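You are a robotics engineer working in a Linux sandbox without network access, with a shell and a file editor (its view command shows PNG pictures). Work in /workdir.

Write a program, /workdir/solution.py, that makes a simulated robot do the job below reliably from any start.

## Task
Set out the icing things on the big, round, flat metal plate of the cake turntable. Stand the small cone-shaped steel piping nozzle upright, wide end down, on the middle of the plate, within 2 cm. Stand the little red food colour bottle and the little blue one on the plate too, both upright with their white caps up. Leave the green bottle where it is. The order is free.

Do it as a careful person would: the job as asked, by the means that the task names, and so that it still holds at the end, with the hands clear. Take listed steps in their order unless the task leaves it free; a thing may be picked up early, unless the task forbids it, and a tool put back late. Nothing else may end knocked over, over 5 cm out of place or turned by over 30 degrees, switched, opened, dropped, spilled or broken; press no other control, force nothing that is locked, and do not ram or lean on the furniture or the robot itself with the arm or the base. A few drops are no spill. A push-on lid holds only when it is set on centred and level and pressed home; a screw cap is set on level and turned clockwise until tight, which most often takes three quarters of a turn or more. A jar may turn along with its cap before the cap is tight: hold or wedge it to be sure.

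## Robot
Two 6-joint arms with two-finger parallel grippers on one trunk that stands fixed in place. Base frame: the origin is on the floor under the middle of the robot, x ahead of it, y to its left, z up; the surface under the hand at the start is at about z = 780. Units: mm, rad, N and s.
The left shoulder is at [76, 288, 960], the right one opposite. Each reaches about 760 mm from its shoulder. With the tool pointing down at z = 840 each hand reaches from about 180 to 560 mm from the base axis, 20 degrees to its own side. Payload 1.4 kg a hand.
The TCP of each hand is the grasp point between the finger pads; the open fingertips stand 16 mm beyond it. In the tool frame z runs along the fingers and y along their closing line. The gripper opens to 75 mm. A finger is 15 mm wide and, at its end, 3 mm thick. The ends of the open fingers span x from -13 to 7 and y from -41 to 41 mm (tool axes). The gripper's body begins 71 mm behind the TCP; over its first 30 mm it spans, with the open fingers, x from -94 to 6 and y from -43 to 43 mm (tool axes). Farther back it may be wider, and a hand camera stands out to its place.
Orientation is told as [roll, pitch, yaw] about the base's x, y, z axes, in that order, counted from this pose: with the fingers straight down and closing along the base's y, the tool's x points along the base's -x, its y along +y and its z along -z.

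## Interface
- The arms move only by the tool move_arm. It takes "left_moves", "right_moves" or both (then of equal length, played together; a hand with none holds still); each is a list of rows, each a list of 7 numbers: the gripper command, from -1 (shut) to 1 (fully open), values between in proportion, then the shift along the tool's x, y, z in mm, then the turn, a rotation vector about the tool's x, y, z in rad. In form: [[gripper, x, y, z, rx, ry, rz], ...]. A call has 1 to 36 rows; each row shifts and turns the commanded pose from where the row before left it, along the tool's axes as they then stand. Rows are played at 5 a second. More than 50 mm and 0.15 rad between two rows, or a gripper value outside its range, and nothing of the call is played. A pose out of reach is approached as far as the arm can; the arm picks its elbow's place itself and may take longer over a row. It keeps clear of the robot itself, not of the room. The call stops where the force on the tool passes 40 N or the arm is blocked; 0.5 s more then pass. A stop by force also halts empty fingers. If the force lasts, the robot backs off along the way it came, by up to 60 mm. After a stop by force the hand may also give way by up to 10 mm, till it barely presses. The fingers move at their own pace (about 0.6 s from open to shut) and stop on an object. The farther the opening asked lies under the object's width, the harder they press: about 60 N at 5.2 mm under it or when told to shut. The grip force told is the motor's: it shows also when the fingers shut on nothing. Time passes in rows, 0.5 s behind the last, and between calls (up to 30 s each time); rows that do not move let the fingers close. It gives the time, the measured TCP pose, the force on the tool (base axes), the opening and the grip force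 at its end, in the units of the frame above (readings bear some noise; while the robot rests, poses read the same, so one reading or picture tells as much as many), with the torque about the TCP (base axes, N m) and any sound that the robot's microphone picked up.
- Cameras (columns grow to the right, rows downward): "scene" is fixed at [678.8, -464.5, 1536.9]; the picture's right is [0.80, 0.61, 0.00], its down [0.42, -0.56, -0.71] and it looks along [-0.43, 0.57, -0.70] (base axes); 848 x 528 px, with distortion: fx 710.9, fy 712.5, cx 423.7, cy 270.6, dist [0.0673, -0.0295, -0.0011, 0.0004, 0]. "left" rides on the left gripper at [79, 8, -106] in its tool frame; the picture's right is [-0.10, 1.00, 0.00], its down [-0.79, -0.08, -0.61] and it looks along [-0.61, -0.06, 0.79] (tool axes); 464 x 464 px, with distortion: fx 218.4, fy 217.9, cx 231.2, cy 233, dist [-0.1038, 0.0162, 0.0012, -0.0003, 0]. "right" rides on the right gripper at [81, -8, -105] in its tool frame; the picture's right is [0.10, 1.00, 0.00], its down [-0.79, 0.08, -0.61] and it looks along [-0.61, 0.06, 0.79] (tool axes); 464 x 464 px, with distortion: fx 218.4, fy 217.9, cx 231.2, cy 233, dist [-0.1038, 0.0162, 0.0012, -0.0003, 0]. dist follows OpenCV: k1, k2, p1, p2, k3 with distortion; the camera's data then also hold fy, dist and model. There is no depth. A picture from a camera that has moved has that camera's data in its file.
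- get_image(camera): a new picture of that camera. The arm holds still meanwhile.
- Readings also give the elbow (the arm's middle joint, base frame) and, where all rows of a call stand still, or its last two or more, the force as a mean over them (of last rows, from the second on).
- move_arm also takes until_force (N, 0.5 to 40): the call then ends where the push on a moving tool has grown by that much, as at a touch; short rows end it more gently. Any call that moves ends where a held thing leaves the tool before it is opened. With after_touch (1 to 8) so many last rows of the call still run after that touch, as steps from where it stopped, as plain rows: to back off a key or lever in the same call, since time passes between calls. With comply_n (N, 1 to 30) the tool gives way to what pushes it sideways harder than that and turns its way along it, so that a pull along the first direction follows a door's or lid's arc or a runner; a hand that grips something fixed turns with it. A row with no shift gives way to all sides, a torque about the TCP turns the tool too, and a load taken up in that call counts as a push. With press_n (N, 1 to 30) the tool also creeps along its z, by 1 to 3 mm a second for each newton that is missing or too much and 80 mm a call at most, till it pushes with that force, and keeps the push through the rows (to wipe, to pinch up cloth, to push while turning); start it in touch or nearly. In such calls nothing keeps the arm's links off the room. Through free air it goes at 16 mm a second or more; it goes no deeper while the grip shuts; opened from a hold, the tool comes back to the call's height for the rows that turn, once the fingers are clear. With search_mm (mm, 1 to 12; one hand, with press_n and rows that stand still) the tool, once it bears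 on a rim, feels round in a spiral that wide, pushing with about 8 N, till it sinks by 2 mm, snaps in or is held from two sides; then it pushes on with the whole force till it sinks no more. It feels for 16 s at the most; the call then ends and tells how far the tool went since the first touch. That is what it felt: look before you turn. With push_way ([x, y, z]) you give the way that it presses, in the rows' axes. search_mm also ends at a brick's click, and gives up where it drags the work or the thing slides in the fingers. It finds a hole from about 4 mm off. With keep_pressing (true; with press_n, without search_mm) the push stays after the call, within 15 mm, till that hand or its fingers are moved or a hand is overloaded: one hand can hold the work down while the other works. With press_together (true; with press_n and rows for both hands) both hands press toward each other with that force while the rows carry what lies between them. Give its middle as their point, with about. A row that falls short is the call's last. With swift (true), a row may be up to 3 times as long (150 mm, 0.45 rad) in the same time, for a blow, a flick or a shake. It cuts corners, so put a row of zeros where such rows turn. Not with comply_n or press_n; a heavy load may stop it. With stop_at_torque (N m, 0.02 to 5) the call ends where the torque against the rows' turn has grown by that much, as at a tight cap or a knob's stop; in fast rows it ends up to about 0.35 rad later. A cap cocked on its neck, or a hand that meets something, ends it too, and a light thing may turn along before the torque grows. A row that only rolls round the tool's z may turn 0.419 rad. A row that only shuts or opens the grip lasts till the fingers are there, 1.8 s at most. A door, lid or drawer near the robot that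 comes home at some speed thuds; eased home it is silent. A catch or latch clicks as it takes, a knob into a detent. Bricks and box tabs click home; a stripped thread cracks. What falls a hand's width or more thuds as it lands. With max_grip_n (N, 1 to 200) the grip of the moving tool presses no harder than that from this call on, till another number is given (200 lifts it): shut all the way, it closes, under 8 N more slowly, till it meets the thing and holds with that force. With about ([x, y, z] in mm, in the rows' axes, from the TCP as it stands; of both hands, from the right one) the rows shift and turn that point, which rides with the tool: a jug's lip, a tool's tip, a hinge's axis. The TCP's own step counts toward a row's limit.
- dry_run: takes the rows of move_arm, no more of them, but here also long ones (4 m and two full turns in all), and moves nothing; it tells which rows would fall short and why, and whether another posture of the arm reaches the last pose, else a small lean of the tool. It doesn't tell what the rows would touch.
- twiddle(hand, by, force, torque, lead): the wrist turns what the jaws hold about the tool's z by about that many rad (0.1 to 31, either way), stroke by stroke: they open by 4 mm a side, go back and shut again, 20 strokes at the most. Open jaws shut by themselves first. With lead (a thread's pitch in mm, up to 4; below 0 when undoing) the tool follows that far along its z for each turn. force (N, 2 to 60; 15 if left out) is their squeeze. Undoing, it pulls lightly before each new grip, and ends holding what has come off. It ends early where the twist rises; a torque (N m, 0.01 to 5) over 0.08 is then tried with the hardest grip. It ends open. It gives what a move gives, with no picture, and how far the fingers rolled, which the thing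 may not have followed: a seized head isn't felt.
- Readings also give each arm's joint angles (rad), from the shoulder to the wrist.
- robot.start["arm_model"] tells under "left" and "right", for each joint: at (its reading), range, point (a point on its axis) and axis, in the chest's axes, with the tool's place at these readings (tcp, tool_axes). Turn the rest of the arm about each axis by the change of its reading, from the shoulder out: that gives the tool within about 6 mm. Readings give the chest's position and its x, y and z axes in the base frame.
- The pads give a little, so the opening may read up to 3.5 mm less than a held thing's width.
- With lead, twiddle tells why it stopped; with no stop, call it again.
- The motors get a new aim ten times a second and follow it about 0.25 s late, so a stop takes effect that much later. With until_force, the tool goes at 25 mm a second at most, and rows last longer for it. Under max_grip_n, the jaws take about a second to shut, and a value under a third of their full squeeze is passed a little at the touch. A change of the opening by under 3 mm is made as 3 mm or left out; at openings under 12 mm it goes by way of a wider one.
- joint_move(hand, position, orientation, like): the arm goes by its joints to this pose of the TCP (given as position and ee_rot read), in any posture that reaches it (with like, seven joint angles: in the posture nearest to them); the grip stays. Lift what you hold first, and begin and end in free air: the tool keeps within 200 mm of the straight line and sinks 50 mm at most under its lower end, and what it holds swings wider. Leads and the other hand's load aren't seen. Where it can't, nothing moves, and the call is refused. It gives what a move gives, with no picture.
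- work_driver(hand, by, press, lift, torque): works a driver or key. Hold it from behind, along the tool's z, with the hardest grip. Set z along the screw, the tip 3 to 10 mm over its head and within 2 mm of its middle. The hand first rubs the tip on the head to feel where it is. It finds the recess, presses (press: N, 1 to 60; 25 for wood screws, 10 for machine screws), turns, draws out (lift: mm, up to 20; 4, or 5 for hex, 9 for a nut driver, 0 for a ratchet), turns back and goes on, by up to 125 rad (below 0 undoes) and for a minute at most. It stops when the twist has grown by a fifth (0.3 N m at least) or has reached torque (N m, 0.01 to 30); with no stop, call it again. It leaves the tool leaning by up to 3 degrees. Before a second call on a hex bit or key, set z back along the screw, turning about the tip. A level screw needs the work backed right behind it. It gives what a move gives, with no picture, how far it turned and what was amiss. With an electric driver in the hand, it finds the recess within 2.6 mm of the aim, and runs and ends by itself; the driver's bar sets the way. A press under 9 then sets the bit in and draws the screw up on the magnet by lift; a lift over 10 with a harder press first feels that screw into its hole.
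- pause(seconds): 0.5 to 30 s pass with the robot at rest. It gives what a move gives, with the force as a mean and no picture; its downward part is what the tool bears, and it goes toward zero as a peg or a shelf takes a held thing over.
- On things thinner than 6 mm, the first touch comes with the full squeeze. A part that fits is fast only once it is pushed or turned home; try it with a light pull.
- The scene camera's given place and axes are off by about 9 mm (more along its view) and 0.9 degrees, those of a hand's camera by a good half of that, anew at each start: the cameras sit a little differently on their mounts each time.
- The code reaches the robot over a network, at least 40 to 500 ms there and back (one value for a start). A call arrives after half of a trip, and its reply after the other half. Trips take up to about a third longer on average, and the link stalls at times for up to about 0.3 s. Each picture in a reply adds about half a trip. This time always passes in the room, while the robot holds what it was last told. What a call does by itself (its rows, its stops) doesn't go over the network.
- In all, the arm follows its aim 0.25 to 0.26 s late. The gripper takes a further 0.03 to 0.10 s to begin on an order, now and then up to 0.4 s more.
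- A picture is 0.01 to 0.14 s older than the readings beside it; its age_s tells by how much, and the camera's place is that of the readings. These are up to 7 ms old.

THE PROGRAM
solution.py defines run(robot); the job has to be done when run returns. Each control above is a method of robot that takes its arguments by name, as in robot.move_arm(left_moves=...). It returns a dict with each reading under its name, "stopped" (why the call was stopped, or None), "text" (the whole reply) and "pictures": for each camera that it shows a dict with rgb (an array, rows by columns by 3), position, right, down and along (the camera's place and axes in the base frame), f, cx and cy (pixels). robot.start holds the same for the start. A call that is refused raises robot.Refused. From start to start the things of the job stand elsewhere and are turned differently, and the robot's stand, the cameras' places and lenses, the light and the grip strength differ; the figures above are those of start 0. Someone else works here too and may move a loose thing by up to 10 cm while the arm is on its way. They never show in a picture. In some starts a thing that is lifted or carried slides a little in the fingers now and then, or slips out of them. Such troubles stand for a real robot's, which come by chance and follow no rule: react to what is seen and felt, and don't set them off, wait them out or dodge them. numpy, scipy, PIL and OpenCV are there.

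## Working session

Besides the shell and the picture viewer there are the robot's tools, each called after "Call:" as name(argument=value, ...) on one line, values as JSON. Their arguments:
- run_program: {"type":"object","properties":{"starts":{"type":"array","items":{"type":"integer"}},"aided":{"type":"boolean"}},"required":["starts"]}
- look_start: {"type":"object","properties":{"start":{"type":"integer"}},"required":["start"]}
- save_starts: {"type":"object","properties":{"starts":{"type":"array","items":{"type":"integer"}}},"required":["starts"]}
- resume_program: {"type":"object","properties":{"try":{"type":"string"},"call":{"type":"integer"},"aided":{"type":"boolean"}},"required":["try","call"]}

Start 0 reads:
clock: 0.0
left_position: [240.1, 127.7, 1034.1]
left_ee_rot: [-0.01, 0.0, -0.002]
left_force: [-0.3, -0.4, -0.1]
left_torque: [-0.01, -0.01, -0.01]
left_finger_gap: 75.0
left_gripper_force: 0.1
left_joint angles: [0.651, 0.054, 0.0, 1.555, 1.527, 1.562, 0.648]
left_elbow: [87.0, 279.0, 1224.1]
right_position: [397.3, -302.6, 884.5]
right_ee_rot: [-0.007, -0.002, 0.0]
right_force: [-0.6, 0.3, 0.4]
right_torque: [0.0, 0.0, 0.02]
right_finger_gap: 75.0
right_gripper_force: 0.1
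right_joint angles: [-0.003, 0.466, 0.0, 1.63, 1.044, 1.578, -0.005]
right_elbow: [199.0, -301.0, 1195.9]
chest position: [0.1, 0.2, 960.2]
chest axes: [[1.0, 0.0, 0.0], [0.0, 1.0, 0.0], [0.0, 0.0, 1.0]]
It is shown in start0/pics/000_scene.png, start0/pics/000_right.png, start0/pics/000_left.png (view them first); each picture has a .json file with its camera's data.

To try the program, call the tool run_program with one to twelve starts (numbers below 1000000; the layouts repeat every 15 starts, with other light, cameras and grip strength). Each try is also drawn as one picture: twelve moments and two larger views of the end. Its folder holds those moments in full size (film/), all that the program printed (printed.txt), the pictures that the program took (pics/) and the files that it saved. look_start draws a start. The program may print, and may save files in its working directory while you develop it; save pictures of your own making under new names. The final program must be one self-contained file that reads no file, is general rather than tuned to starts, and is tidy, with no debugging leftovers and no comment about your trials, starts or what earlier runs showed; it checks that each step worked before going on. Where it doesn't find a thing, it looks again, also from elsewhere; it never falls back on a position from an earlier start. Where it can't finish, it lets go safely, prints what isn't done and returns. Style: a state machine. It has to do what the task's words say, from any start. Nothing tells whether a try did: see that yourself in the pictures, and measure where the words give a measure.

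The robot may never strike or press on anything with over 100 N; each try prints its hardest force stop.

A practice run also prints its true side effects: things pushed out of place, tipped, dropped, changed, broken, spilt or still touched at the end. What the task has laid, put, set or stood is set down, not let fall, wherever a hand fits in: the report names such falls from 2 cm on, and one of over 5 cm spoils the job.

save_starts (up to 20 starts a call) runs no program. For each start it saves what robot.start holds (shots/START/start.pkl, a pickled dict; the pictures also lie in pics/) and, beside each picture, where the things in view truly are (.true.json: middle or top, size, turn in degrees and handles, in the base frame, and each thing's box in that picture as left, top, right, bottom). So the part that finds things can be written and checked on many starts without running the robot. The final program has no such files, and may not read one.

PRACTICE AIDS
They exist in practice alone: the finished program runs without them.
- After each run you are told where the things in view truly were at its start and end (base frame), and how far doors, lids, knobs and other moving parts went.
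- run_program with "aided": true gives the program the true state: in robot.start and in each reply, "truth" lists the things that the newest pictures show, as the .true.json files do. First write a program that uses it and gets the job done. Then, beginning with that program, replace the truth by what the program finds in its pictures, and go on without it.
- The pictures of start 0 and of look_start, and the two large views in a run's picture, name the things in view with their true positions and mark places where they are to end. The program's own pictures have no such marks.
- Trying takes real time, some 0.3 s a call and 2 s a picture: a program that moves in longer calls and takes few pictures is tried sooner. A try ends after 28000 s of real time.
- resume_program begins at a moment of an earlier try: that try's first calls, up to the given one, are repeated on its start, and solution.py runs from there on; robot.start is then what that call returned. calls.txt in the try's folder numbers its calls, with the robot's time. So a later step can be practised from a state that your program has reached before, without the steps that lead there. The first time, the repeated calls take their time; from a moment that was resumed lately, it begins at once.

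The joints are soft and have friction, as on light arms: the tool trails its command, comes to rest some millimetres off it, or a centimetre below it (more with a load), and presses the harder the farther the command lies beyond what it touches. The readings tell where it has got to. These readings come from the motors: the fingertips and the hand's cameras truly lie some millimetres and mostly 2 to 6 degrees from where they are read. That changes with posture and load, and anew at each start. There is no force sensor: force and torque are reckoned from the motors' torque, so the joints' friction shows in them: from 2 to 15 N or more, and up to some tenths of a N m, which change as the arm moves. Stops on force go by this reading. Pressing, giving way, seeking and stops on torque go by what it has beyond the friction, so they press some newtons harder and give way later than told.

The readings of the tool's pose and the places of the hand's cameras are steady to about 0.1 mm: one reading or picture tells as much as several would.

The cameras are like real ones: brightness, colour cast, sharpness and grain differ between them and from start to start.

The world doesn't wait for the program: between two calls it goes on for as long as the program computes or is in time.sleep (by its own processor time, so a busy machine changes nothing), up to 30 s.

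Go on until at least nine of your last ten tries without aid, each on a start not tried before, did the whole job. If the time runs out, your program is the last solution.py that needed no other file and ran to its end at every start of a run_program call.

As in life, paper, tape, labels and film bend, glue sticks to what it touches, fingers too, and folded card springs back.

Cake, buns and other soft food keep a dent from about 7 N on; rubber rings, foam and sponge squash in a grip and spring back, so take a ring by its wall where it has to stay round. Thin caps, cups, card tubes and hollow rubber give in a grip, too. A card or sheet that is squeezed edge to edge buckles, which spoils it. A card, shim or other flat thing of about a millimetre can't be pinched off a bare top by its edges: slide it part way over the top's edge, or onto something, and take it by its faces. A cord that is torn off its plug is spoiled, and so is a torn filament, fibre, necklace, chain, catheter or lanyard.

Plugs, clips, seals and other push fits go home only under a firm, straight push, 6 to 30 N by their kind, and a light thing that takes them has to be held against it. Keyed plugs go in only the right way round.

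```bash
cd /workdir; ls -laR . | head -50; cat start0/pics/*.json; nproc; python3 -V
```

```text
.:
total 16
drwxr-xr-x  4 agent agent 4096 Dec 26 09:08 .
drwxr-xr-x 22 root  root  4096 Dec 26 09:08 ..
drwxr-xr-x  2 agent agent 4096 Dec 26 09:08 pics
drwxr-xr-x  3 agent agent 4096 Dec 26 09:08 start0

./pics:
total 8
drwxr-xr-x 2 agent agent 4096 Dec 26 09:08 .
drwxr-xr-x 4 agent agent 4096 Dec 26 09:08 ..

./start0:
total 12
drwxr-xr-x 3 agent agent 4096 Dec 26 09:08 .
drwxr-xr-x 4 agent agent 4096 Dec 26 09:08 ..
drwxr-xr-x 2 agent agent 4096 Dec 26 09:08 pics

./start0/pics:
total 1040
drwxr-xr-x 2 agent agent   4096 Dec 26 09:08 .
drwxr-xr-x 3 agent agent   4096 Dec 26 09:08 ..
-rw-r--r-- 1 agent agent    274 Jan  1  1970 000_left.json
-rw-r--r-- 1 agent agent 278460 Jan  1  1970 000_left.png
-rw-r--r-- 1 agent agent    276 Jan  1  1970 000_right.json
-rw-r--r-- 1 agent agent 255982 Jan  1  1970 000_right.png
-rw-r--r-- 1 agent agent    274 Jan  1  1970 000_scene.json
-rw-r--r-- 1 agent agent 504529 Jan  1  1970 000_scene.png
{"position": [161.0, 136.7, 1141.3], "right": [0.1, 0.9949, -0.0103], "down": [0.7873, -0.0728, 0.6123], "along": [0.6084, -0.0694, -0.7906], "f": 218.4, "cx": 231.2, "cy": 233.0, "fy": 217.9, "dist": [-0.1038, 0.0162, 0.0012, -0.0003, 0], "model": "radial", "age_s": 0.027}{"position": [316.3, -309.8, 989.8], "right": [-0.0981, 0.9952, -0.0056], "down": [0.7857, 0.0809, 0.6133], "along": [0.6108, 0.0558, -0.7898], "f": 218.4, "cx": 231.2, "cy": 233.0, "fy": 217.9, "dist": [-0.1038, 0.0162, 0.0012, -0.0003, 0], "model": "radial", "age_s": 0.023}{"position": [678.8, -464.5, 1536.9], "right": [0.7954, 0.6061, 0.0], "down": [0.4247, -0.5573, -0.7134], "along": [-0.4324, 0.5674, -0.7007], "f": 710.9, "cx": 423.7, "cy": 270.6, "fy": 712.5, "dist": [0.0673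, -0.0295, -0.0011, 0.0004, 0], "model": "radial", "age_s": 0.08}2
Python 3.13.15
```

View /workdir/start0/pics/000_scene.png

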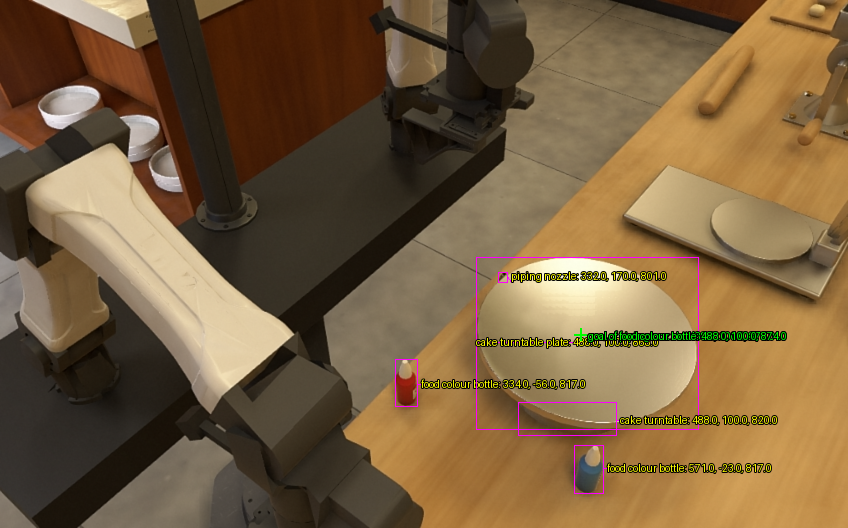

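View /workdir/start0/pics/000_right.png

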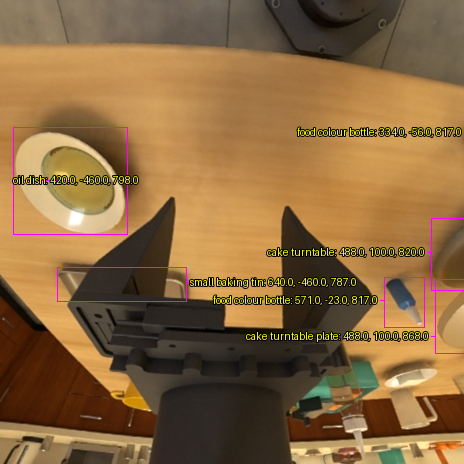

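View /workdir/start0/pics/000_left.png

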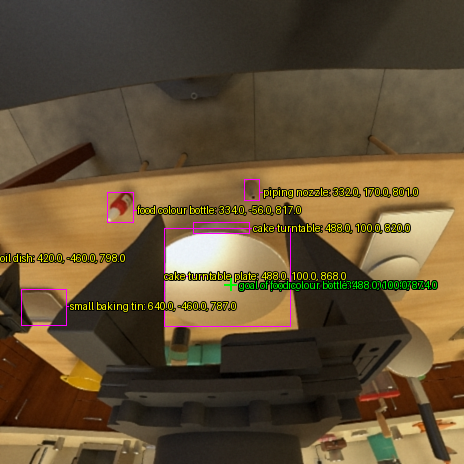

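Call:
save_starts(starts=[0,1,2,3,4,5,6,7,8,9,10,11,12,13,14,15,16,17,18,19])

```text
shots/0: start.pkl, pics/000_scene.true.json, pics/000_right.true.json, pics/000_left.true.json
shots/1: start.pkl, pics/000_scene.true.json, pics/000_right.true.json, pics/000_left.true.json
shots/2: start.pkl, pics/000_scene.true.json, pics/000_right.true.json, pics/000_left.true.json
shots/3: start.pkl, pics/000_scene.true.json, pics/000_right.true.json, pics/000_left.true.json
shots/4: start.pkl, pics/000_scene.true.json, pics/000_right.true.json, pics/000_left.true.json
shots/5: start.pkl, pics/000_scene.true.json, pics/000_right.true.json, pics/000_left.true.json
shots/6: start.pkl, pics/000_scene.true.json, pics/000_right.true.json, pics/000_left.true.json
shots/7: start.pkl, pics/000_scene.true.json, pics/000_right.true.json, pics/000_left.true.json
shots/8: start.pkl, pics/000_scene.true.json, pics/000_right.true.json, pics/000_left.true.json
shots/9: start.pkl, pics/000_scene.true.json, pics/000_right.true.json, pics/000_left.true.json
shots/10: start.pkl, pics/000_scene.true.json, pics/000_right.true.json, pics/000_left.true.json
shots/11: start.pkl, pics/000_scene.true.json, pics/000_right.true.json, pics/000_left.true.json
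shots/12: start.pkl, pics/000_scene.true.json, pics/000_right.true.json, pics/000_left.true.json
shots/13: start.pkl, pics/000_scene.true.json, pics/000_right.true.json, pics/000_left.true.json
shots/14: start.pkl, pics/000_scene.true.json, pics/000_right.true.json, pics/000_left.true.json
shots/15: start.pkl, pics/000_scene.true.json, pics/000_right.true.json, pics/000_left.true.json
shots/16: start.pkl, pics/000_scene.true.json, pics/000_right.true.json, pics/000_left.true.json
shots/17: start.pkl, pics/000_scene.true.json, pics/000_right.true.json, pics/000_left.true.json
shots/18: start.pkl, pics/000_scene.true.json, pics/000_right.true.json, pics/000_left.true.json
shots/19: start.pkl, pics/000_scene.true.json, pics/000_right.true.json, pics/000_left.true.json
```

```bash
cd /workdir; ls shots/0 shots/0/pics; cat shots/0/pics/000_scene.true.json; echo; cat shots/0/pics/000_left.true.json; echo; python3 -c "
import pickle
d=pickle.load(open('shots/0/start.pkl','rb'))
for k,v in d.items():
    if k=='pictures':
        for c,p in v.items(): print(c,{a:(b if a!='rgb' else b.shape) for a,b in p.items()})
    else: print(k,repr(v))
"; pip list 2>/dev/null
```

```text
shots/0:
pics
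start.pkl

shots/0/pics:
000_left.json
000_left.png
000_left.true.json
000_right.json
000_right.png
000_right.true.json
000_scene.json
000_scene.png
000_scene.true.json
{"time_s": 0.0, "things": [{"name": "piping nozzle", "centre": [332.0, 170.0, 801.0], "size": [25.0, 22.0, 43.0], "yaw": -122.0, "tilt": 0, "foot_top_z": [780.0, 823.0], "box": [498, 272, 507, 282]}, {"name": "cake turntable plate top", "top": [488.0, 100.0, 874.0], "size": [180.0, 180.0], "yaw": 90.0}, {"name": "food colour bottle", "centre": [334.0, -56.0, 817.0], "size": [26.0, 26.0, 74.0], "yaw": 160.0, "tilt": 0, "foot_top_z": [780.0, 854.0], "box": [395, 359, 417, 406]}, {"name": "food colour bottle", "centre": [571.0, -23.0, 817.0], "size": [26.0, 26.0, 74.0], "yaw": 172.0, "tilt": 0, "foot_top_z": [780.0, 854.0], "box": [574, 445, 603, 493]}, {"name": "oil dish", "centre": [420.0, -460.0, 798.0], "size": [110.0, 105.0, 37.0], "yaw": 90.0, "tilt": 0, "foot_top_z": [780.0, 817.0]}, {"name": "cake turntable plate", "centre": [488.0, 100.0, 868.0], "handles": [[363.0, 100.0, 868.0]], "moves": "turns", "axis": [0.0, 0.0, 1.0], "pivot": [488.0, 100.0, 865.0], "now": -0.0, "shut_open": [0.0, 360.0], "box": [476, 257, 698, 429]}, {"name": "small baking tin", "centre": [640.0, -460.0, 787.0], "size": [200.0, 140.0, 15.0], "yaw": 90.0, "tilt": 0, "foot_top_z": [780.0, 795.0]}, {"name": "cake turntable", "centre": [488.0, 100.0, 820.0], "size": [170.0, 170.0, 80.0], "yaw": -90.0, "tilt": 0, "foot_top_z": [780.0, 860.0], "box": [518, 402, 616, 435]}]}
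{"time_s": 0.0, "things": [{"name": "piping nozzle", "centre": [332.0, 170.0, 801.0], "size": [25.0, 22.0, 43.0], "yaw": -122.0, "tilt": 0, "foot_top_z": [780.0, 823.0], "box": [244, 179, 259, 200]}, {"name": "cake turntable plate top", "top": [488.0, 100.0, 874.0], "size": [180.0, 180.0], "yaw": 90.0}, {"name": "food colour bottle", "centre": [334.0, -56.0, 817.0], "size": [26.0, 26.0, 74.0], "yaw": 160.0, "tilt": 0, "foot_top_z": [780.0, 854.0], "box": [107, 192, 133, 222]}, {"name": "food colour bottle", "centre": [571.0, -23.0, 817.0], "size": [26.0, 26.0, 74.0], "yaw": 172.0, "tilt": 0, "foot_top_z": [780.0, 854.0]}, {"name": "oil dish", "centre": [420.0, -460.0, 798.0], "size": [110.0, 105.0, 37.0], "yaw": 90.0, "tilt": 0, "foot_top_z": [780.0, 817.0], "box": [-16, 239, -3, 275]}, {"name": "cake turntable plate", "centre": [488.0, 100.0, 868.0], "handles": [[363.0, 100.0, 868.0]], "moves": "turns", "axis": [0.0, 0.0, 1.0], "pivot": [488.0, 100.0, 865.0], "now": -0.0, "shut_open": [0.0, 360.0], "box": [164, 228, 290, 326]}, {"name": "small baking tin", "centre": [640.0, -460.0, 787.0], "size": [200.0, 140.0, 15.0], "yaw": 90.0, "tilt": 0, "foot_top_z": [780.0, 795.0], "box": [21, 289, 66, 325]}, {"name": "cake turntable", "centre": [488.0, 100.0, 820.0], "size": [170.0, 170.0, 80.0], "yaw": -90.0, "tilt": 0, "foot_top_z": [780.0, 860.0], "box": [193, 222, 249, 233]}]}
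stopped None
text 'clock: 0.0\nleft_position: [240.1, 127.7, 1034.1]\nleft_ee_rot: [-0.01, 0.0, -0.002]\nleft_force: [-0.3, -0.4, -0.1]\nleft_torque: [-0.01, -0.01, -0.01]\nleft_finger_gap: 75.0\nleft_gripper_force: 0.1\nleft_joint angles: [0.651, 0.054, 0.0, 1.555, 1.527, 1.562, 0.648]\nleft_elbow: [87.0, 279.0, 1224.1]\nright_position: [397.3, -302.6, 884.5]\nright_ee_rot: [-0.007, -0.002, 0.0]\nright_force: [-0.6, 0.3, 0.4]\nright_torque: [0.0, 0.0, 0.02]\nright_finger_gap: 75.0\nright_gripper_force: 0.1\nright_joint angles: [-0.003, 0.466, 0.0, 1.63, 1.044, 1.578, -0.005]\nright_elbow: [199.0, -301.0, 1195.9]\nchest position: [0.1, 0.2, 960.2]\nchest axes: [[1.0, 0.0, 0.0], [0.0, 1.0, 0.0], [0.0, 0.0, 1.0]]'
clock 0.0
left_position [240.1, 127.7, 1034.1]
left_ee_rot [-0.01, 0.0, -0.002]
left_force [-0.3, -0.4, -0.1]
left_torque [-0.01, -0.01, -0.01]
left_finger_gap 75.0
left_gripper_force 0.1
left_joint angles [0.651, 0.054, 0.0, 1.555, 1.527, 1.562, 0.648]
left_elbow [87.0, 279.0, 1224.1]
right_position [397.3, -302.6, 884.5]
right_ee_rot [-0.007, -0.002, 0.0]
right_force [-0.6, 0.3, 0.4]
right_torque [0.0, 0.0, 0.02]
right_finger_gap 75.0
right_gripper_force 0.1
right_joint angles [-0.003, 0.466, 0.0, 1.63, 1.044, 1.578, -0.005]
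right_elbow [199.0, -301.0, 1195.9]
chest position [0.1, 0.2, 960.2]
chest axes [[1.0, 0.0, 0.0], [0.0, 1.0, 0.0], [0.0, 0.0, 1.0]]
scene {'position': array([ 678.8, -464.5, 1536.9]), 'right': array([0.7954, 0.6061, 0.    ]), 'down': array([ 0.4247, -0.5573, -0.7134]), 'along': array([-0.4324,  0.5674, -0.7007]), 'f': 710.9, 'cx': 423.7, 'cy': 270.6, 'fy': 712.5, 'dist': array([ 0.0673, -0.0295, -0.0011,  0.0004,  0.    ]), 'model': 'radial', 'age_s': 0.08, 'rgb': (528, 848, 3)}
right {'position': array([ 316.3, -309.8,  989.8]), 'right': array([-0.0981,  0.9952, -0.0056]), 'down': array([0.7857, 0.0809, 0.6133]), 'along': array([ 0.6108,  0.0558, -0.7898]), 'f': 218.4, 'cx': 231.2, 'cy': 233.0, 'fy': 217.9, 'dist': array([-0.1038,  0.0162,  0.0012, -0.0003,  0.    ]), 'model': 'radial', 'age_s': 0.023, 'rgb': (464, 464, 3)}
left {'position': array([ 161. ,  136.7, 1141.3]), 'right': array([ 0.1   ,  0.9949, -0.0103]), 'down': array([ 0.7873, -0.0728,  0.6123]), 'along': array([ 0.6084, -0.0694, -0.7906]), 'f': 218.4, 'cx': 231.2, 'cy': 233.0, 'fy': 217.9, 'dist': array([-0.1038,  0.0162,  0.0012, -0.0003,  0.    ]), 'model': 'radial', 'age_s': 0.027, 'rgb': (464, 464, 3)}
arm_model {'left': {'at': [0.65066, 0.05376, 0.0, 1.55422, 1.52751, 1.56137, 0.64839], 'range': [[-2.58309, 3.01942], [-1.53589, 2.05949], [0.0, 0.0], [0.03491, 3.05433], [-1.53589, 1.53589], [0.03491, 3.10669], [-2.05949, 2.05949]], 'point': [[60.0, 300.0, -40.9], [75.9, 287.9, 0.0], [75.9, 287.9, 0.0], [87.2, 279.3, 263.6], [283.8, 129.6, 314.5], [315.6, 105.4, 240.7], [284.1, 129.0, 205.2]], 'axis': [[0.0, 0.0, -1.0], [0.6057, 0.7957, 0.0], [0.0, 0.0, 0.0], [0.6057, 0.7957, 0.0], [0.6057, 0.7957, 0.0], [0.7956, -0.6057, 0.0061], [0.0008, 0.0112, 0.9999]], 'slides': [False, False, False, False, False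, False, False], 'tcp': [240.0, 127.6, 74.2], 'tool_axes': [[-1.0, 0.0024, 0.0008], [0.0024, 0.9999, -0.0112], [-0.0008, -0.0112, -0.9999]]}, 'right': {'at': [-0.00419, 0.46618, 0.0, 1.62979, 1.04371, 1.57708, -0.00471], 'range': [[-2.58309, 3.01942], [-1.53589, 2.05949], [0.0, 0.0], [0.03491, 3.05433], [-1.53589, 1.53589], [0.03491, 3.10669], [-2.05949, 2.05949]], 'point': [[60.0, -300.0, -40.9], [80.0, -300.1, 0.0], [80.0, -300.1, 0.0], [198.6, -300.5, 235.8], [440.7, -301.5, 165.0], [480.4, -301.7, 91.0], [440.9, -301.8, 55.7]], 'axis': [[0.0, 0.0, 1.0], [0.0041, 1.0, 0.0], [0.0, 0.0, 0.0], [0.0041, 1.0, 0.0], [0.0041, 1.0, 0.0], [-1.0, 0.0041, -0.0021], [0.002, -0.0062, -1.0]], 'slides': [False, False, False, False, False, False, False], 'tcp': [397.2, -302.6, -75.4], 'tool_axes': [[-1.0, -0.0005, -0.002], [-0.0005, 1.0, -0.0062], [0.002, -0.0062, -1.0]]}}
```

```bash
cd /workdir; python3 -c "
import pickle,json
for s in range(20):
    d=pickle.load(open(f'shots/{s}/start.pkl','rb'))
    print('==',s,'L',d['left_position'],d['left_ee_rot'],'R',d['right_position'],d['right_ee_rot'],'cam',d['pictures']['scene']['position'],d['pictures']['scene']['along'], d['chest position'])
    t=json.load(open(f'shots/{s}/pics/000_scene.true.json'))
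    for th in t['things']:
        if th['name'].endswith('top'): continue
        print('   ',th['name'],th.get('centre'),th.get('size'),th.get('yaw'),th.get('tilt'),th.get('box'))
"
cat > sheet.py <<'E'
import sys,cv2,numpy as np
def sheet(files,out,cols,scale=1.0):
    ims=[cv2.imread(f) for f in files]
    ims=[cv2.resize(i,None,fx=scale,fy=scale,interpolation=cv2.INTER_AREA if scale<1 else cv2.INTER_CUBIC) for i in ims]
    h=max(i.shape[0] for i in ims);w=max(i.shape[1] for i in ims)
    rows=(len(ims)+cols-1)//cols
    S=np.zeros((rows*h,cols*w,3),np.uint8)
    for k,i in enumerate(ims):
        S[k//cols*h:k//cols*h+i.shape[0],k%cols*w:k%cols*w+i.shape[1]]=i
    cv2.imwrite(out,S)
if __name__=='__main__':
    sheet(sys.argv[4:],sys.argv[1],int(sys.argv[2]),float(sys.argv[3]))
E
mkdir -p v; python3 sheet.py v/s1.png 2 1 shots/{0,1,2,3,4,5}/pics/000_scene.png;python3 sheet.py v/s2.png 2 1 shots/{6,7,8,9,10,11}/pics/000_scene.png;python3 sheet.py v/s3.png 2 1 shots/{12,13,14,15,16,17}/pics/000_scene.png
```

```text
== 0 L [240.1, 127.7, 1034.1] [-0.01, 0.0, -0.002] R [397.3, -302.6, 884.5] [-0.007, -0.002, 0.0] cam [ 678.8 -464.5 1536.9] [-0.4324  0.5674 -0.7007] [0.1, 0.2, 960.2]
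    piping nozzle [332.0, 170.0, 801.0] [25.0, 22.0, 43.0] -122.0 0 [498, 272, 507, 282]
    food colour bottle [334.0, -56.0, 817.0] [26.0, 26.0, 74.0] 160.0 0 [395, 359, 417, 406]
    food colour bottle [571.0, -23.0, 817.0] [26.0, 26.0, 74.0] 172.0 0 [574, 445, 603, 493]
    oil dish [420.0, -460.0, 798.0] [110.0, 105.0, 37.0] 90.0 0 None
    cake turntable plate [488.0, 100.0, 868.0] None None None [476, 257, 698, 429]
    small baking tin [640.0, -460.0, 787.0] [200.0, 140.0, 15.0] 90.0 0 None
    cake turntable [488.0, 100.0, 820.0] [170.0, 170.0, 80.0] -90.0 0 [518, 402, 616, 435]
== 1 L [303.7, 300.4, 1032.5] [0.007, 0.012, -0.009] R [266.7, -200.6, 1034.2] [0.007, -0.001, 0.0] cam [ 656.   846.3 1697.5] [-0.1786 -0.7741 -0.6073] [-0.1, 0.1, 959.9]
    piping nozzle [410.0, 34.0, 801.0] [25.0, 22.0, 43.0] -93.0 0 [446, 391, 460, 412]
    food colour bottle [428.0, -283.0, 817.0] [26.0, 26.0, 74.0] -106.0 0 [396, 266, 409, 300]
    food colour bottle [640.0, -187.0, 817.0] [26.0, 26.0, 74.0] -83.0 0 [295, 314, 311, 349]
    cake turntable plate [520.0, -4.0, 868.0] None None None [304, 313, 462, 429]
    dumpling wrapper press [545.0, 450.0, 808.0] [170.0, 300.0, 55.0] -90.0 0 None
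    cake turntable [520.0, -4.0, 820.0] [170.0, 170.0, 80.0] -90.0 0 [341, 415, 432, 441]
    oil dish [420.0, -510.0, 798.0] [110.0, 105.0, 37.0] 90.0 0 [360, 210, 407, 243]
    dumpling wrapper press lever [691.0, 450.0, 948.0] None None None None
== 2 L [397.3, 301.0, 885.0] [-0.005, -0.002, 0.0] R [394.0, -300.9, 883.8] [0.007, 0.012, 0.002] cam [ 763.9 -242.3 1552.1] [-0.5866  0.2799 -0.7599] [0.1, -0.1, 960.1]
    piping nozzle [292.0, 110.0, 801.0] [25.0, 22.0, 43.0] -44.0 0 [490, 297, 505, 313]
    food colour bottle [356.0, -90.0, 817.0] [26.0, 26.0, 74.0] 143.0 0 [387, 368, 407, 406]
    food colour bottle [420.0, -188.0, 817.0] [26.0, 26.0, 74.0] -165.0 0 [335, 440, 358, 477]
    oil dish [370.0, -460.0, 798.0] [110.0, 105.0, 37.0] 90.0 0 [61, 471, 161, 544]
    dumpling wrapper press [495.0, 500.0, 808.0] [170.0, 300.0, 55.0] -90.0 0 [714, 266, 865, 423]
    cake turntable plate [470.0, 53.0, 868.0] None None None [432, 307, 645, 499]
    small baking tin [590.0, -460.0, 787.0] [200.0, 140.0, 15.0] 90.0 0 None
    cake turntable [470.0, 53.0, 820.0] [170.0, 170.0, 80.0] -90.0 0 None
    dumpling wrapper press lever [641.0, 500.0, 948.0] None None None None
    pastry brush [750.0, -300.0, 785.0] [189.0, 36.0, 10.0] 90.0 0 None
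    chocolate sauce bottle [770.0, -97.0, 859.0] [56.0, 56.0, 158.0] 90.0 0 None
    lid [770.0, -97.0, 950.0] [38.0, 38.0, 50.0] 90.0 0 None
== 3 L [238.0, 131.7, 1033.9] [-0.007, 0.004, -0.002] R [241.9, -124.3, 1034.3] [0.012, 0.0, 0.002] cam [1000.9   19.1 1432.3] [-0.7405 -0.0092 -0.672 ] [0.1, -0.1, 960.2]
    piping nozzle [452.0, -61.0, 801.0] [25.0, 22.0, 43.0] -49.0 0 [368, 332, 386, 363]
    food colour bottle [343.0, -1.0, 817.0] [26.0, 26.0, 74.0] 108.0 0 [415, 259, 433, 305]
    food colour bottle [546.0, -125.0, 817.0] [26.0, 26.0, 74.0] -7.0 0 [303, 374, 329, 424]
    cake turntable plate [597.0, 100.0, 868.0] None None None [390, 317, 643, 536]
    cake turntable [597.0, 100.0, 820.0] [170.0, 170.0, 80.0] -90.0 0 None
    oil dish [420.0, -460.0, 798.0] [110.0, 105.0, 37.0] 90.0 0 [31, 288, 123, 352]
== 4 L [261.0, 297.5, 1033.3] [0.007, -0.002, 0.002] R [399.1, -302.5, 884.6] [-0.003, -0.007, 0.0] cam [ 118.8  653.3 1356.4] [ 0.2655 -0.7568 -0.5973] [0.1, 0.1, 960.0]
    piping nozzle [333.0, 144.0, 801.0] [25.0, 22.0, 43.0] -73.0 0 [377, 361, 399, 400]
    food colour bottle [342.0, 216.0, 817.0] [26.0, 26.0, 74.0] 110.0 0 [340, 385, 366, 447]
    food colour bottle [554.0, -6.0, 817.0] [26.0, 26.0, 74.0] -51.0 0 [264, 233, 286, 261]
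    oil dish [370.0, -410.0, 798.0] [110.0, 105.0, 37.0] 90.0 0 [457, 131, 523, 169]
    small baking tin [590.0, -410.0, 787.0] [200.0, 140.0, 15.0] 90.0 0 [370, 110, 420, 171]
    cake turntable plate [470.0, 232.0, 868.0] None None None [78, 274, 357, 468]
    cake turntable [470.0, 232.0, 820.0] [170.0, 170.0, 80.0] -90.0 0 [165, 426, 315, 484]
    pastry brush [750.0, -250.0, 785.0] [189.0, 36.0, 10.0] 90.0 0 [200, 137, 275, 195]
    food colour bottle [650.0, -8.0, 817.0] [26.0, 26.0, 74.0] 90.0 0 [201, 211, 225, 262]
    dumpling wrapper press [495.0, 550.0, 808.0] [170.0, 300.0, 55.0] -90.0 0 None
== 5 L [394.5, 297.7, 890.8] [-0.007, 0.009, -0.009] R [396.9, -299.9, 884.6] [-0.005, 0.002, 0.009] cam [ 738.7 -439.7 1458.5] [-0.4764  0.5852 -0.6562] [-0.1, -0.0, 960.1]
    piping nozzle [367.0, -29.0, 801.0] [25.0, 22.0, 43.0] 81.0 0 [392, 358, 412, 391]
    food colour bottle [317.0, -34.0, 817.0] [26.0, 26.0, 74.0] -138.0 0 [357, 324, 379, 374]
    food colour bottle [516.0, -110.0, 817.0] [26.0, 26.0, 74.0] -92.0 0 [448, 454, 474, 507]
    oil dish [420.0, -460.0, 798.0] [110.0, 105.0, 37.0] 90.0 0 None
    cake turntable plate [520.0, 154.0, 868.0] None None None [485, 235, 709, 393]
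    cake turntable [520.0, 154.0, 820.0] [170.0, 170.0, 80.0] -90.0 0 [519, 361, 640, 406]
    dumpling wrapper press [545.0, 500.0, 808.0] [170.0, 300.0, 55.0] -90.0 0 [595, 167, 828, 294]
    small baking tin [640.0, -460.0, 787.0] [200.0, 140.0, 15.0] 90.0 0 None
    dumpling wrapper press lever [691.0, 500.0, 948.0] None None None [798, 134, 868, 240]
    food colour bottle [700.0, -86.0, 817.0] [26.0, 26.0, 74.0] 90.0 0 None
    pastry brush [800.0, -300.0, 785.0] [189.0, 36.0, 10.0] 90.0 0 None
== 6 L [269.2, 199.0, 1034.1] [0.002, -0.007, -0.002] R [396.5, -299.6, 884.5] [-0.005, 0.004, 0.009] cam [ 346.6  863.3 1681.9] [ 0.0273 -0.7119 -0.7017] [0.1, 0.1, 960.0]
    piping nozzle [353.0, 221.0, 801.0] [25.0, 22.0, 43.0] 12.0 0 [423, 387, 439, 413]
    food colour bottle [365.0, 39.0, 817.0] [26.0, 26.0, 74.0] -63.0 0 [422, 284, 435, 317]
    food colour bottle [656.0, 80.0, 817.0] [26.0, 26.0, 74.0] -2.0 0 [237, 298, 257, 336]
    oil dish [420.0, -410.0, 798.0] [110.0, 105.0, 37.0] 90.0 0 None
    cake turntable plate [480.0, 150.0, 868.0] None None None [258, 266, 434, 404]
    small baking tin [640.0, -410.0, 787.0] [200.0, 140.0, 15.0] 90.0 0 [264, 125, 342, 185]
    cake turntable [480.0, 150.0, 820.0] [170.0, 170.0, 80.0] -90.0 0 [312, 389, 397, 412]
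    food colour bottle [660.0, -90.0, 817.0] [26.0, 26.0, 74.0] 90.0 0 [257, 228, 274, 264]
    pastry brush [800.0, -250.0, 785.0] [189.0, 36.0, 10.0] 90.0 0 [189, 170, 227, 233]
== 7 L [246.2, 472.2, 1032.0] [0.01, 0.0, 0.002] R [251.1, -111.7, 1032.9] [0.009, -0.018, 0.0] cam [ 932.6 -255.2 1485.8] [-0.6135  0.3514 -0.7073] [0.0, 0.0, 960.0]
    piping nozzle [375.0, 120.0, 801.0] [25.0, 22.0, 43.0] 51.0 0 [449, 269, 464, 294]
    food colour bottle [553.0, -43.0, 817.0] [26.0, 26.0, 74.0] -110.0 0 [415, 382, 434, 422]
    food colour bottle [666.0, -76.0, 817.0] [26.0, 26.0, 74.0] 76.0 0 [437, 466, 459, 506]
    dumpling wrapper press [595.0, 500.0, 808.0] [170.0, 300.0, 55.0] -90.0 0 [624, 213, 852, 372]
== 8 L [397.3, 299.6, 885.0] [0.007, -0.004, -0.01] R [247.8, -121.3, 1036.1] [0.009, -0.018, 0.002] cam [ 612.6 -500.5 1493.3] [-0.1757  0.66   -0.7305] [0.1, 0.1, 959.8]
    piping nozzle [499.0, -31.0, 801.0] [25.0, 22.0, 43.0] 7.0 0 [427, 341, 448, 372]
    food colour bottle [439.0, -146.0, 817.0] [26.0, 26.0, 74.0] 174.0 0 [349, 397, 374, 443]
    food colour bottle [632.0, -161.0, 817.0] [26.0, 26.0, 74.0] -107.0 0 [515, 453, 545, 499]
    table drawer nine [553.0, 447.0, 671.0] None None None None
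    dumpling wrapper press [595.0, 500.0, 808.0] [170.0, 300.0, 55.0] -90.0 0 [471, 80, 661, 168]
    cake turntable plate [643.0, 100.0, 868.0] None None None [471, 190, 688, 353]
    cake turntable [643.0, 100.0, 820.0] [170.0, 170.0, 80.0] -90.0 0 [507, 323, 609, 361]
    table drawer eight [553.0, 40.0, 671.0] None None None None
    dumpling wrapper press lever [741.0, 500.0, 948.0] None None None [646, -5, 728, 117]
== 9 L [268.8, 199.0, 1033.7] [0.004, -0.002, -0.002] R [397.4, -299.6, 884.7] [-0.005, -0.002, 0.009] cam [ 537.5  447.3 1540.9] [-0.3223 -0.5212 -0.7902] [0.1, 0.0, 960.0]
    piping nozzle [367.0, 219.0, 801.0] [25.0, 22.0, 43.0] 114.0 0 [427, 473, 448, 501]
    food colour bottle [357.0, -109.0, 817.0] [26.0, 26.0, 74.0] -117.0 0 [304, 250, 326, 293]
    food colour bottle [453.0, -46.0, 817.0] [26.0, 26.0, 74.0] -151.0 0 [256, 317, 281, 358]
    oil dish [420.0, -410.0, 798.0] [110.0, 105.0, 37.0] 90.0 0 [175, 134, 224, 184]
    cake turntable plate [488.0, 150.0, 868.0] None None None [169, 351, 430, 544]
    small baking tin [640.0, -410.0, 787.0] [200.0, 140.0, 15.0] 90.0 0 [-20, 159, 112, 283]
    cake turntable [488.0, 150.0, 820.0] [170.0, 170.0, 80.0] -90.0 0 None
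    food colour bottle [668.0, -90.0, 817.0] [26.0, 26.0, 74.0] 90.0 0 [61, 370, 101, 413]
== 10 L [317.1, 300.0, 1031.9] [0.007, -0.051, -0.01] R [240.0, -128.2, 1033.8] [0.009, 0.002, 0.003] cam [ 194.  -615.7 1478.7] [ 0.2815  0.7298 -0.623 ] [0.0, 0.1, 960.0]
    piping nozzle [423.0, 9.0, 801.0] [25.0, 22.0, 43.0] -144.0 0 [383, 348, 401, 379]
    food colour bottle [376.0, -97.0, 817.0] [26.0, 26.0, 74.0] -160.0 0 [373, 400, 397, 451]
    food colour bottle [594.0, -257.0, 817.0] [26.0, 26.0, 74.0] -37.0 0 [603, 447, 633, 500]
    cake turntable plate [570.0, 25.0, 868.0] None None None [392, 229, 588, 361]
    dumpling wrapper press [595.0, 500.0, 808.0] [170.0, 300.0, 55.0] -90.0 0 [320, 131, 475, 207]
    cake turntable [570.0, 25.0, 820.0] [170.0, 170.0, 80.0] -90.0 0 [425, 342, 542, 381]
== 11 L [400.1, 298.1, 885.6] [-0.007, -0.012, -0.007] R [397.7, -303.0, 884.5] [-0.007, -0.004, 0.0] cam [1072.5  320.1 1385.7] [-0.7336 -0.3997 -0.5496] [-0.0, -0.2, 959.9]
    piping nozzle [362.0, 39.0, 801.0] [25.0, 22.0, 43.0] 23.0 0 [486, 312, 498, 324]
    food colour bottle [416.0, -92.0, 817.0] [26.0, 26.0, 74.0] -165.0 0 [377, 286, 397, 335]
    food colour bottle [757.0, -106.0, 817.0] [26.0, 26.0, 74.0] -169.0 0 [183, 456, 216, 519]
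    oil dish [470.0, -410.0, 798.0] [110.0, 105.0, 37.0] 90.0 0 [141, 247, 221, 299]
    cake turntable plate [570.0, 90.0, 868.0] None None None [333, 318, 586, 505]
    cake turntable [570.0, 90.0, 820.0] [170.0, 170.0, 80.0] -90.0 0 [387, 485, 522, 521]
    small baking tin [690.0, -410.0, 787.0] [200.0, 140.0, 15.0] 90.0 0 [-19, 315, 151, 432]
    dumpling wrapper press [595.0, 550.0, 808.0] [170.0, 300.0, 55.0] -90.0 0 [844, 505, 869, 547]
    food colour bottle [750.0, -150.0, 817.0] [26.0, 26.0, 74.0] 90.0 0 [155, 435, 187, 497]
    dumpling wrapper press lever [741.0, 550.0, 948.0] None None None None
== 12 L [279.1, 185.4, 1033.2] [0.005, -0.007, -0.002] R [398.5, -301.1, 884.8] [-0.007, -0.007, 0.005] cam [ 614.8  343.3 1557.3] [-0.3381 -0.4376 -0.8332] [-0.0, 0.1, 960.0]
    piping nozzle [333.0, 158.0, 801.0] [25.0, 22.0, 43.0] 36.0 0 [508, 398, 518, 418]
    food colour bottle [387.0, -31.0, 817.0] [26.0, 26.0, 74.0] -146.0 0 [359, 294, 383, 336]
    food colour bottle [464.0, -58.0, 817.0] [26.0, 26.0, 74.0] -63.0 0 [291, 313, 318, 355]
    oil dish [420.0, -410.0, 798.0] [110.0, 105.0, 37.0] 90.0 0 [151, 121, 231, 165]
    cake turntable plate [483.0, 150.0, 868.0] None None None [260, 344, 532, 543]
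    small baking tin [640.0, -410.0, 787.0] [200.0, 140.0, 15.0] 90.0 0 [-19, 159, 124, 304]
    cake turntable [483.0, 150.0, 820.0] [170.0, 170.0, 80.0] -90.0 0 None
    food colour bottle [663.0, -90.0, 817.0] [26.0, 26.0, 74.0] 90.0 0 [114, 395, 153, 435]
    pastry brush [800.0, -250.0, 785.0] [189.0, 36.0, 10.0] 90.0 0 [-19, 397, 11, 463]
== 13 L [282.7, 175.1, 1033.2] [-0.01, -0.002, -0.003] R [397.6, -302.6, 884.4] [-0.005, -0.002, 0.0] cam [ 845.  -211.7 1613.6] [-0.4855  0.3072 -0.8185] [0.1, 0.0, 960.0]
    piping nozzle [343.0, 215.0, 801.0] [25.0, 22.0, 43.0] 75.0 0 [463, 222, 473, 236]
    food colour bottle [373.0, 7.0, 817.0] [26.0, 26.0, 74.0] -151.0 0 [381, 269, 396, 297]
    food colour bottle [676.0, -103.0, 817.0] [26.0, 26.0, 74.0] -59.0 0 [417, 446, 434, 471]
    oil dish [420.0, -410.0, 798.0] [110.0, 105.0, 37.0] 90.0 0 [133, 392, 208, 462]
    small baking tin [640.0, -410.0, 787.0] [200.0, 140.0, 15.0] 90.0 0 [162, 480, 302, 544]
    cake turntable plate [520.0, 189.0, 868.0] None None None [444, 219, 595, 347]
    cake turntable [520.0, 189.0, 820.0] [170.0, 170.0, 80.0] -90.0 0 None
    food colour bottle [700.0, -51.0, 817.0] [26.0, 26.0, 74.0] 90.0 0 [453, 441, 472, 466]
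    pastry brush [800.0, -250.0, 785.0] [189.0, 36.0, 10.0] 90.0 0 None
== 14 L [240.5, 127.7, 1033.5] [-0.009, 0.002, -0.003] R [397.6, -303.1, 885.0] [-0.007, -0.004, 0.0] cam [ 516.5  731.5 1697. ] [-0.1993 -0.657  -0.7271] [-0.0, 0.0, 960.0]
    piping nozzle [303.0, 110.0, 801.0] [25.0, 22.0, 43.0] 61.0 0 [439, 349, 452, 373]
    food colour bottle [287.0, 4.0, 817.0] [26.0, 26.0, 74.0] 89.0 0 [426, 284, 443, 320]
    food colour bottle [537.0, -91.0, 817.0] [26.0, 26.0, 74.0] 146.0 0 [266, 273, 285, 309]
    oil dish [370.0, -460.0, 798.0] [110.0, 105.0, 37.0] 90.0 0 [305, 127, 359, 166]
    cake turntable plate [438.0, 100.0, 868.0] None None None [263, 279, 443, 428]
    small baking tin [590.0, -460.0, 787.0] [200.0, 140.0, 15.0] 90.0 0 [185, 135, 265, 209]
    food colour bottle [618.0, -140.0, 817.0] [26.0, 26.0, 74.0] 90.0 0 [213, 261, 233, 298]
    cake turntable [438.0, 100.0, 820.0] [170.0, 170.0, 80.0] -90.0 0 [334, 420, 389, 431]
    pastry brush [750.0, -300.0, 785.0] [189.0, 36.0, 10.0] 90.0 0 [132, 206, 156, 281]
    chocolate sauce bottle [738.0, -50.0, 859.0] [56.0, 56.0, 158.0] 90.0 0 [112, 285, 172, 362]
    lid [738.0, -50.0, 950.0] [38.0, 38.0, 50.0] 90.0 0 [108, 263, 140, 297]
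== 15 L [276.2, 189.4, 1033.6] [0.002, -0.007, -0.002] R [397.4, -300.4, 884.3] [0.007, -0.002, 0.0] cam [ 663.5 -508.6 1506.5] [-0.4125  0.6237 -0.664 ] [0.0, -0.0, 960.1]
    piping nozzle [332.0, 170.0, 801.0] [25.0, 22.0, 43.0] -122.0 0 [487, 257, 496, 267]
    food colour bottle [334.0, -56.0, 817.0] [26.0, 26.0, 74.0] 160.0 0 [392, 343, 414, 392]
    food colour bottle [571.0, -23.0, 817.0] [26.0, 26.0, 74.0] 172.0 0 [576, 417, 606, 467]
    oil dish [420.0, -460.0, 798.0] [110.0, 105.0, 37.0] 90.0 0 None
    cake turntable plate [488.0, 100.0, 868.0] None None None [472, 239, 691, 401]
    small baking tin [640.0, -460.0, 787.0] [200.0, 140.0, 15.0] 90.0 0 None
    cake turntable [488.0, 100.0, 820.0] [170.0, 170.0, 80.0] -90.0 0 [507, 371, 619, 412]
    pastry brush [800.0, -300.0, 785.0] [189.0, 36.0, 10.0] 90.0 0 None
== 16 L [304.2, 300.3, 1033.0] [0.009, 0.007, -0.009] R [268.9, -196.7, 1033.9] [0.009, 0.0, 0.003] cam [ 475.3  903.6 1666. ] [-0.041  -0.8125 -0.5815] [0.2, 0.2, 960.0]
    piping nozzle [410.0, 34.0, 801.0] [25.0, 22.0, 43.0] -93.0 0 [430, 370, 445, 395]
    food colour bottle [428.0, -283.0, 817.0] [26.0, 26.0, 74.0] -106.0 0 [413, 250, 426, 284]
    food colour bottle [640.0, -187.0, 817.0] [26.0, 26.0, 74.0] -83.0 0 [305, 280, 319, 313]
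    cake turntable plate [520.0, -4.0, 868.0] None None None [293, 289, 448, 397]
    dumpling wrapper press [545.0, 450.0, 808.0] [170.0, 300.0, 55.0] -90.0 0 None
    cake turntable [520.0, -4.0, 820.0] [170.0, 170.0, 80.0] -90.0 0 [327, 383, 421, 412]
    oil dish [420.0, -510.0, 798.0] [110.0, 105.0, 37.0] 90.0 0 [396, 197, 443, 229]
    dumpling wrapper press lever [691.0, 450.0, 948.0] None None None [97, 455, 241, 545]
== 17 L [306.0, 300.5, 1031.5] [-0.005, 0.002, -0.002] R [246.2, -118.2, 1033.5] [-0.002, 0.0, 0.005] cam [ 869.9  342.8 1384.2] [-0.7286 -0.3879 -0.5645] [0.0, -0.3, 960.0]
    piping nozzle [292.0, 110.0, 801.0] [25.0, 22.0, 43.0] -44.0 0 [476, 358, 494, 393]
    food colour bottle [356.0, -90.0, 817.0] [26.0, 26.0, 74.0] 143.0 0 [300, 318, 316, 339]
    food colour bottle [420.0, -188.0, 817.0] [26.0, 26.0, 74.0] -165.0 0 [198, 323, 227, 380]
    cake turntable plate [470.0, 53.0, 868.0] None None None [218, 327, 493, 538]
    cake turntable [470.0, 53.0, 820.0] [170.0, 170.0, 80.0] -90.0 0 [300, 517, 430, 543]
    dumpling wrapper press [495.0, 500.0, 808.0] [170.0, 300.0, 55.0] -90.0 0 [755, 520, 835, 547]
    dumpling wrapper press lever [641.0, 500.0, 948.0] None None None None
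    oil dish [370.0, -460.0, 798.0] [110.0, 105.0, 37.0] 90.0 0 [37, 248, 125, 304]
== 18 L [245.7, 121.4, 1032.8] [0.001, -0.007, -0.002] R [245.2, -117.1, 1033.9] [0.014, 0.0, 0.003] cam [1020.5  194.1 1880. ] [-0.5303 -0.1846 -0.8274] [0.1, -0.2, 960.1]
    piping nozzle [452.0, -61.0, 801.0] [25.0, 22.0, 43.0] -49.0 0 [385, 317, 399, 337]
    food colour bottle [343.0, -1.0, 817.0] [26.0, 26.0, 74.0] 108.0 0 [436, 268, 451, 298]
    food colour bottle [546.0, -125.0, 817.0] [26.0, 26.0, 74.0] -7.0 0 [328, 343, 346, 372]
    cake turntable plate [597.0, 100.0, 868.0] None None None [370, 336, 541, 499]
    cake turntable [597.0, 100.0, 820.0] [170.0, 170.0, 80.0] -90.0 0 None
    oil dish [420.0, -460.0, 798.0] [110.0, 105.0, 37.0] 90.0 0 [166, 222, 227, 271]
== 19 L [277.9, 281.5, 1034.1] [0.005, -0.003, 0.0] R [398.6, -302.4, 884.5] [-0.003, -0.007, 0.0] cam [ 431.5 -538.7 1523.1] [-0.1195  0.76   -0.6388] [-0.1, -0.0, 960.1]
    piping nozzle [333.0, 144.0, 801.0] [25.0, 22.0, 43.0] -73.0 0 [402, 330, 419, 359]
    food colour bottle [342.0, 216.0, 817.0] [26.0, 26.0, 74.0] 110.0 0 [415, 281, 433, 325]
    food colour bottle [554.0, -6.0, 817.0] [26.0, 26.0, 74.0] -51.0 0 [557, 423, 584, 472]
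    oil dish [370.0, -410.0, 798.0] [110.0, 105.0, 37.0] 90.0 0 None
    small baking tin [590.0, -410.0, 787.0] [200.0, 140.0, 15.0] 90.0 0 None
    cake turntable plate [470.0, 232.0, 868.0] None None None [424, 220, 609, 347]
    cake turntable [470.0, 232.0, 820.0] [170.0, 170.0, 80.0] -90.0 0 [453, 325, 564, 365]
    pastry brush [750.0, -250.0, 785.0] [189.0, 36.0, 10.0] 90.0 0 None
    food colour bottle [650.0, -8.0, 817.0] [26.0, 26.0, 74.0] 90.0 0 [637, 436, 668, 485]
    dumpling wrapper press [495.0, 550.0, 808.0] [170.0, 300.0, 55.0] -90.0 0 [446, 164, 620, 236]
```

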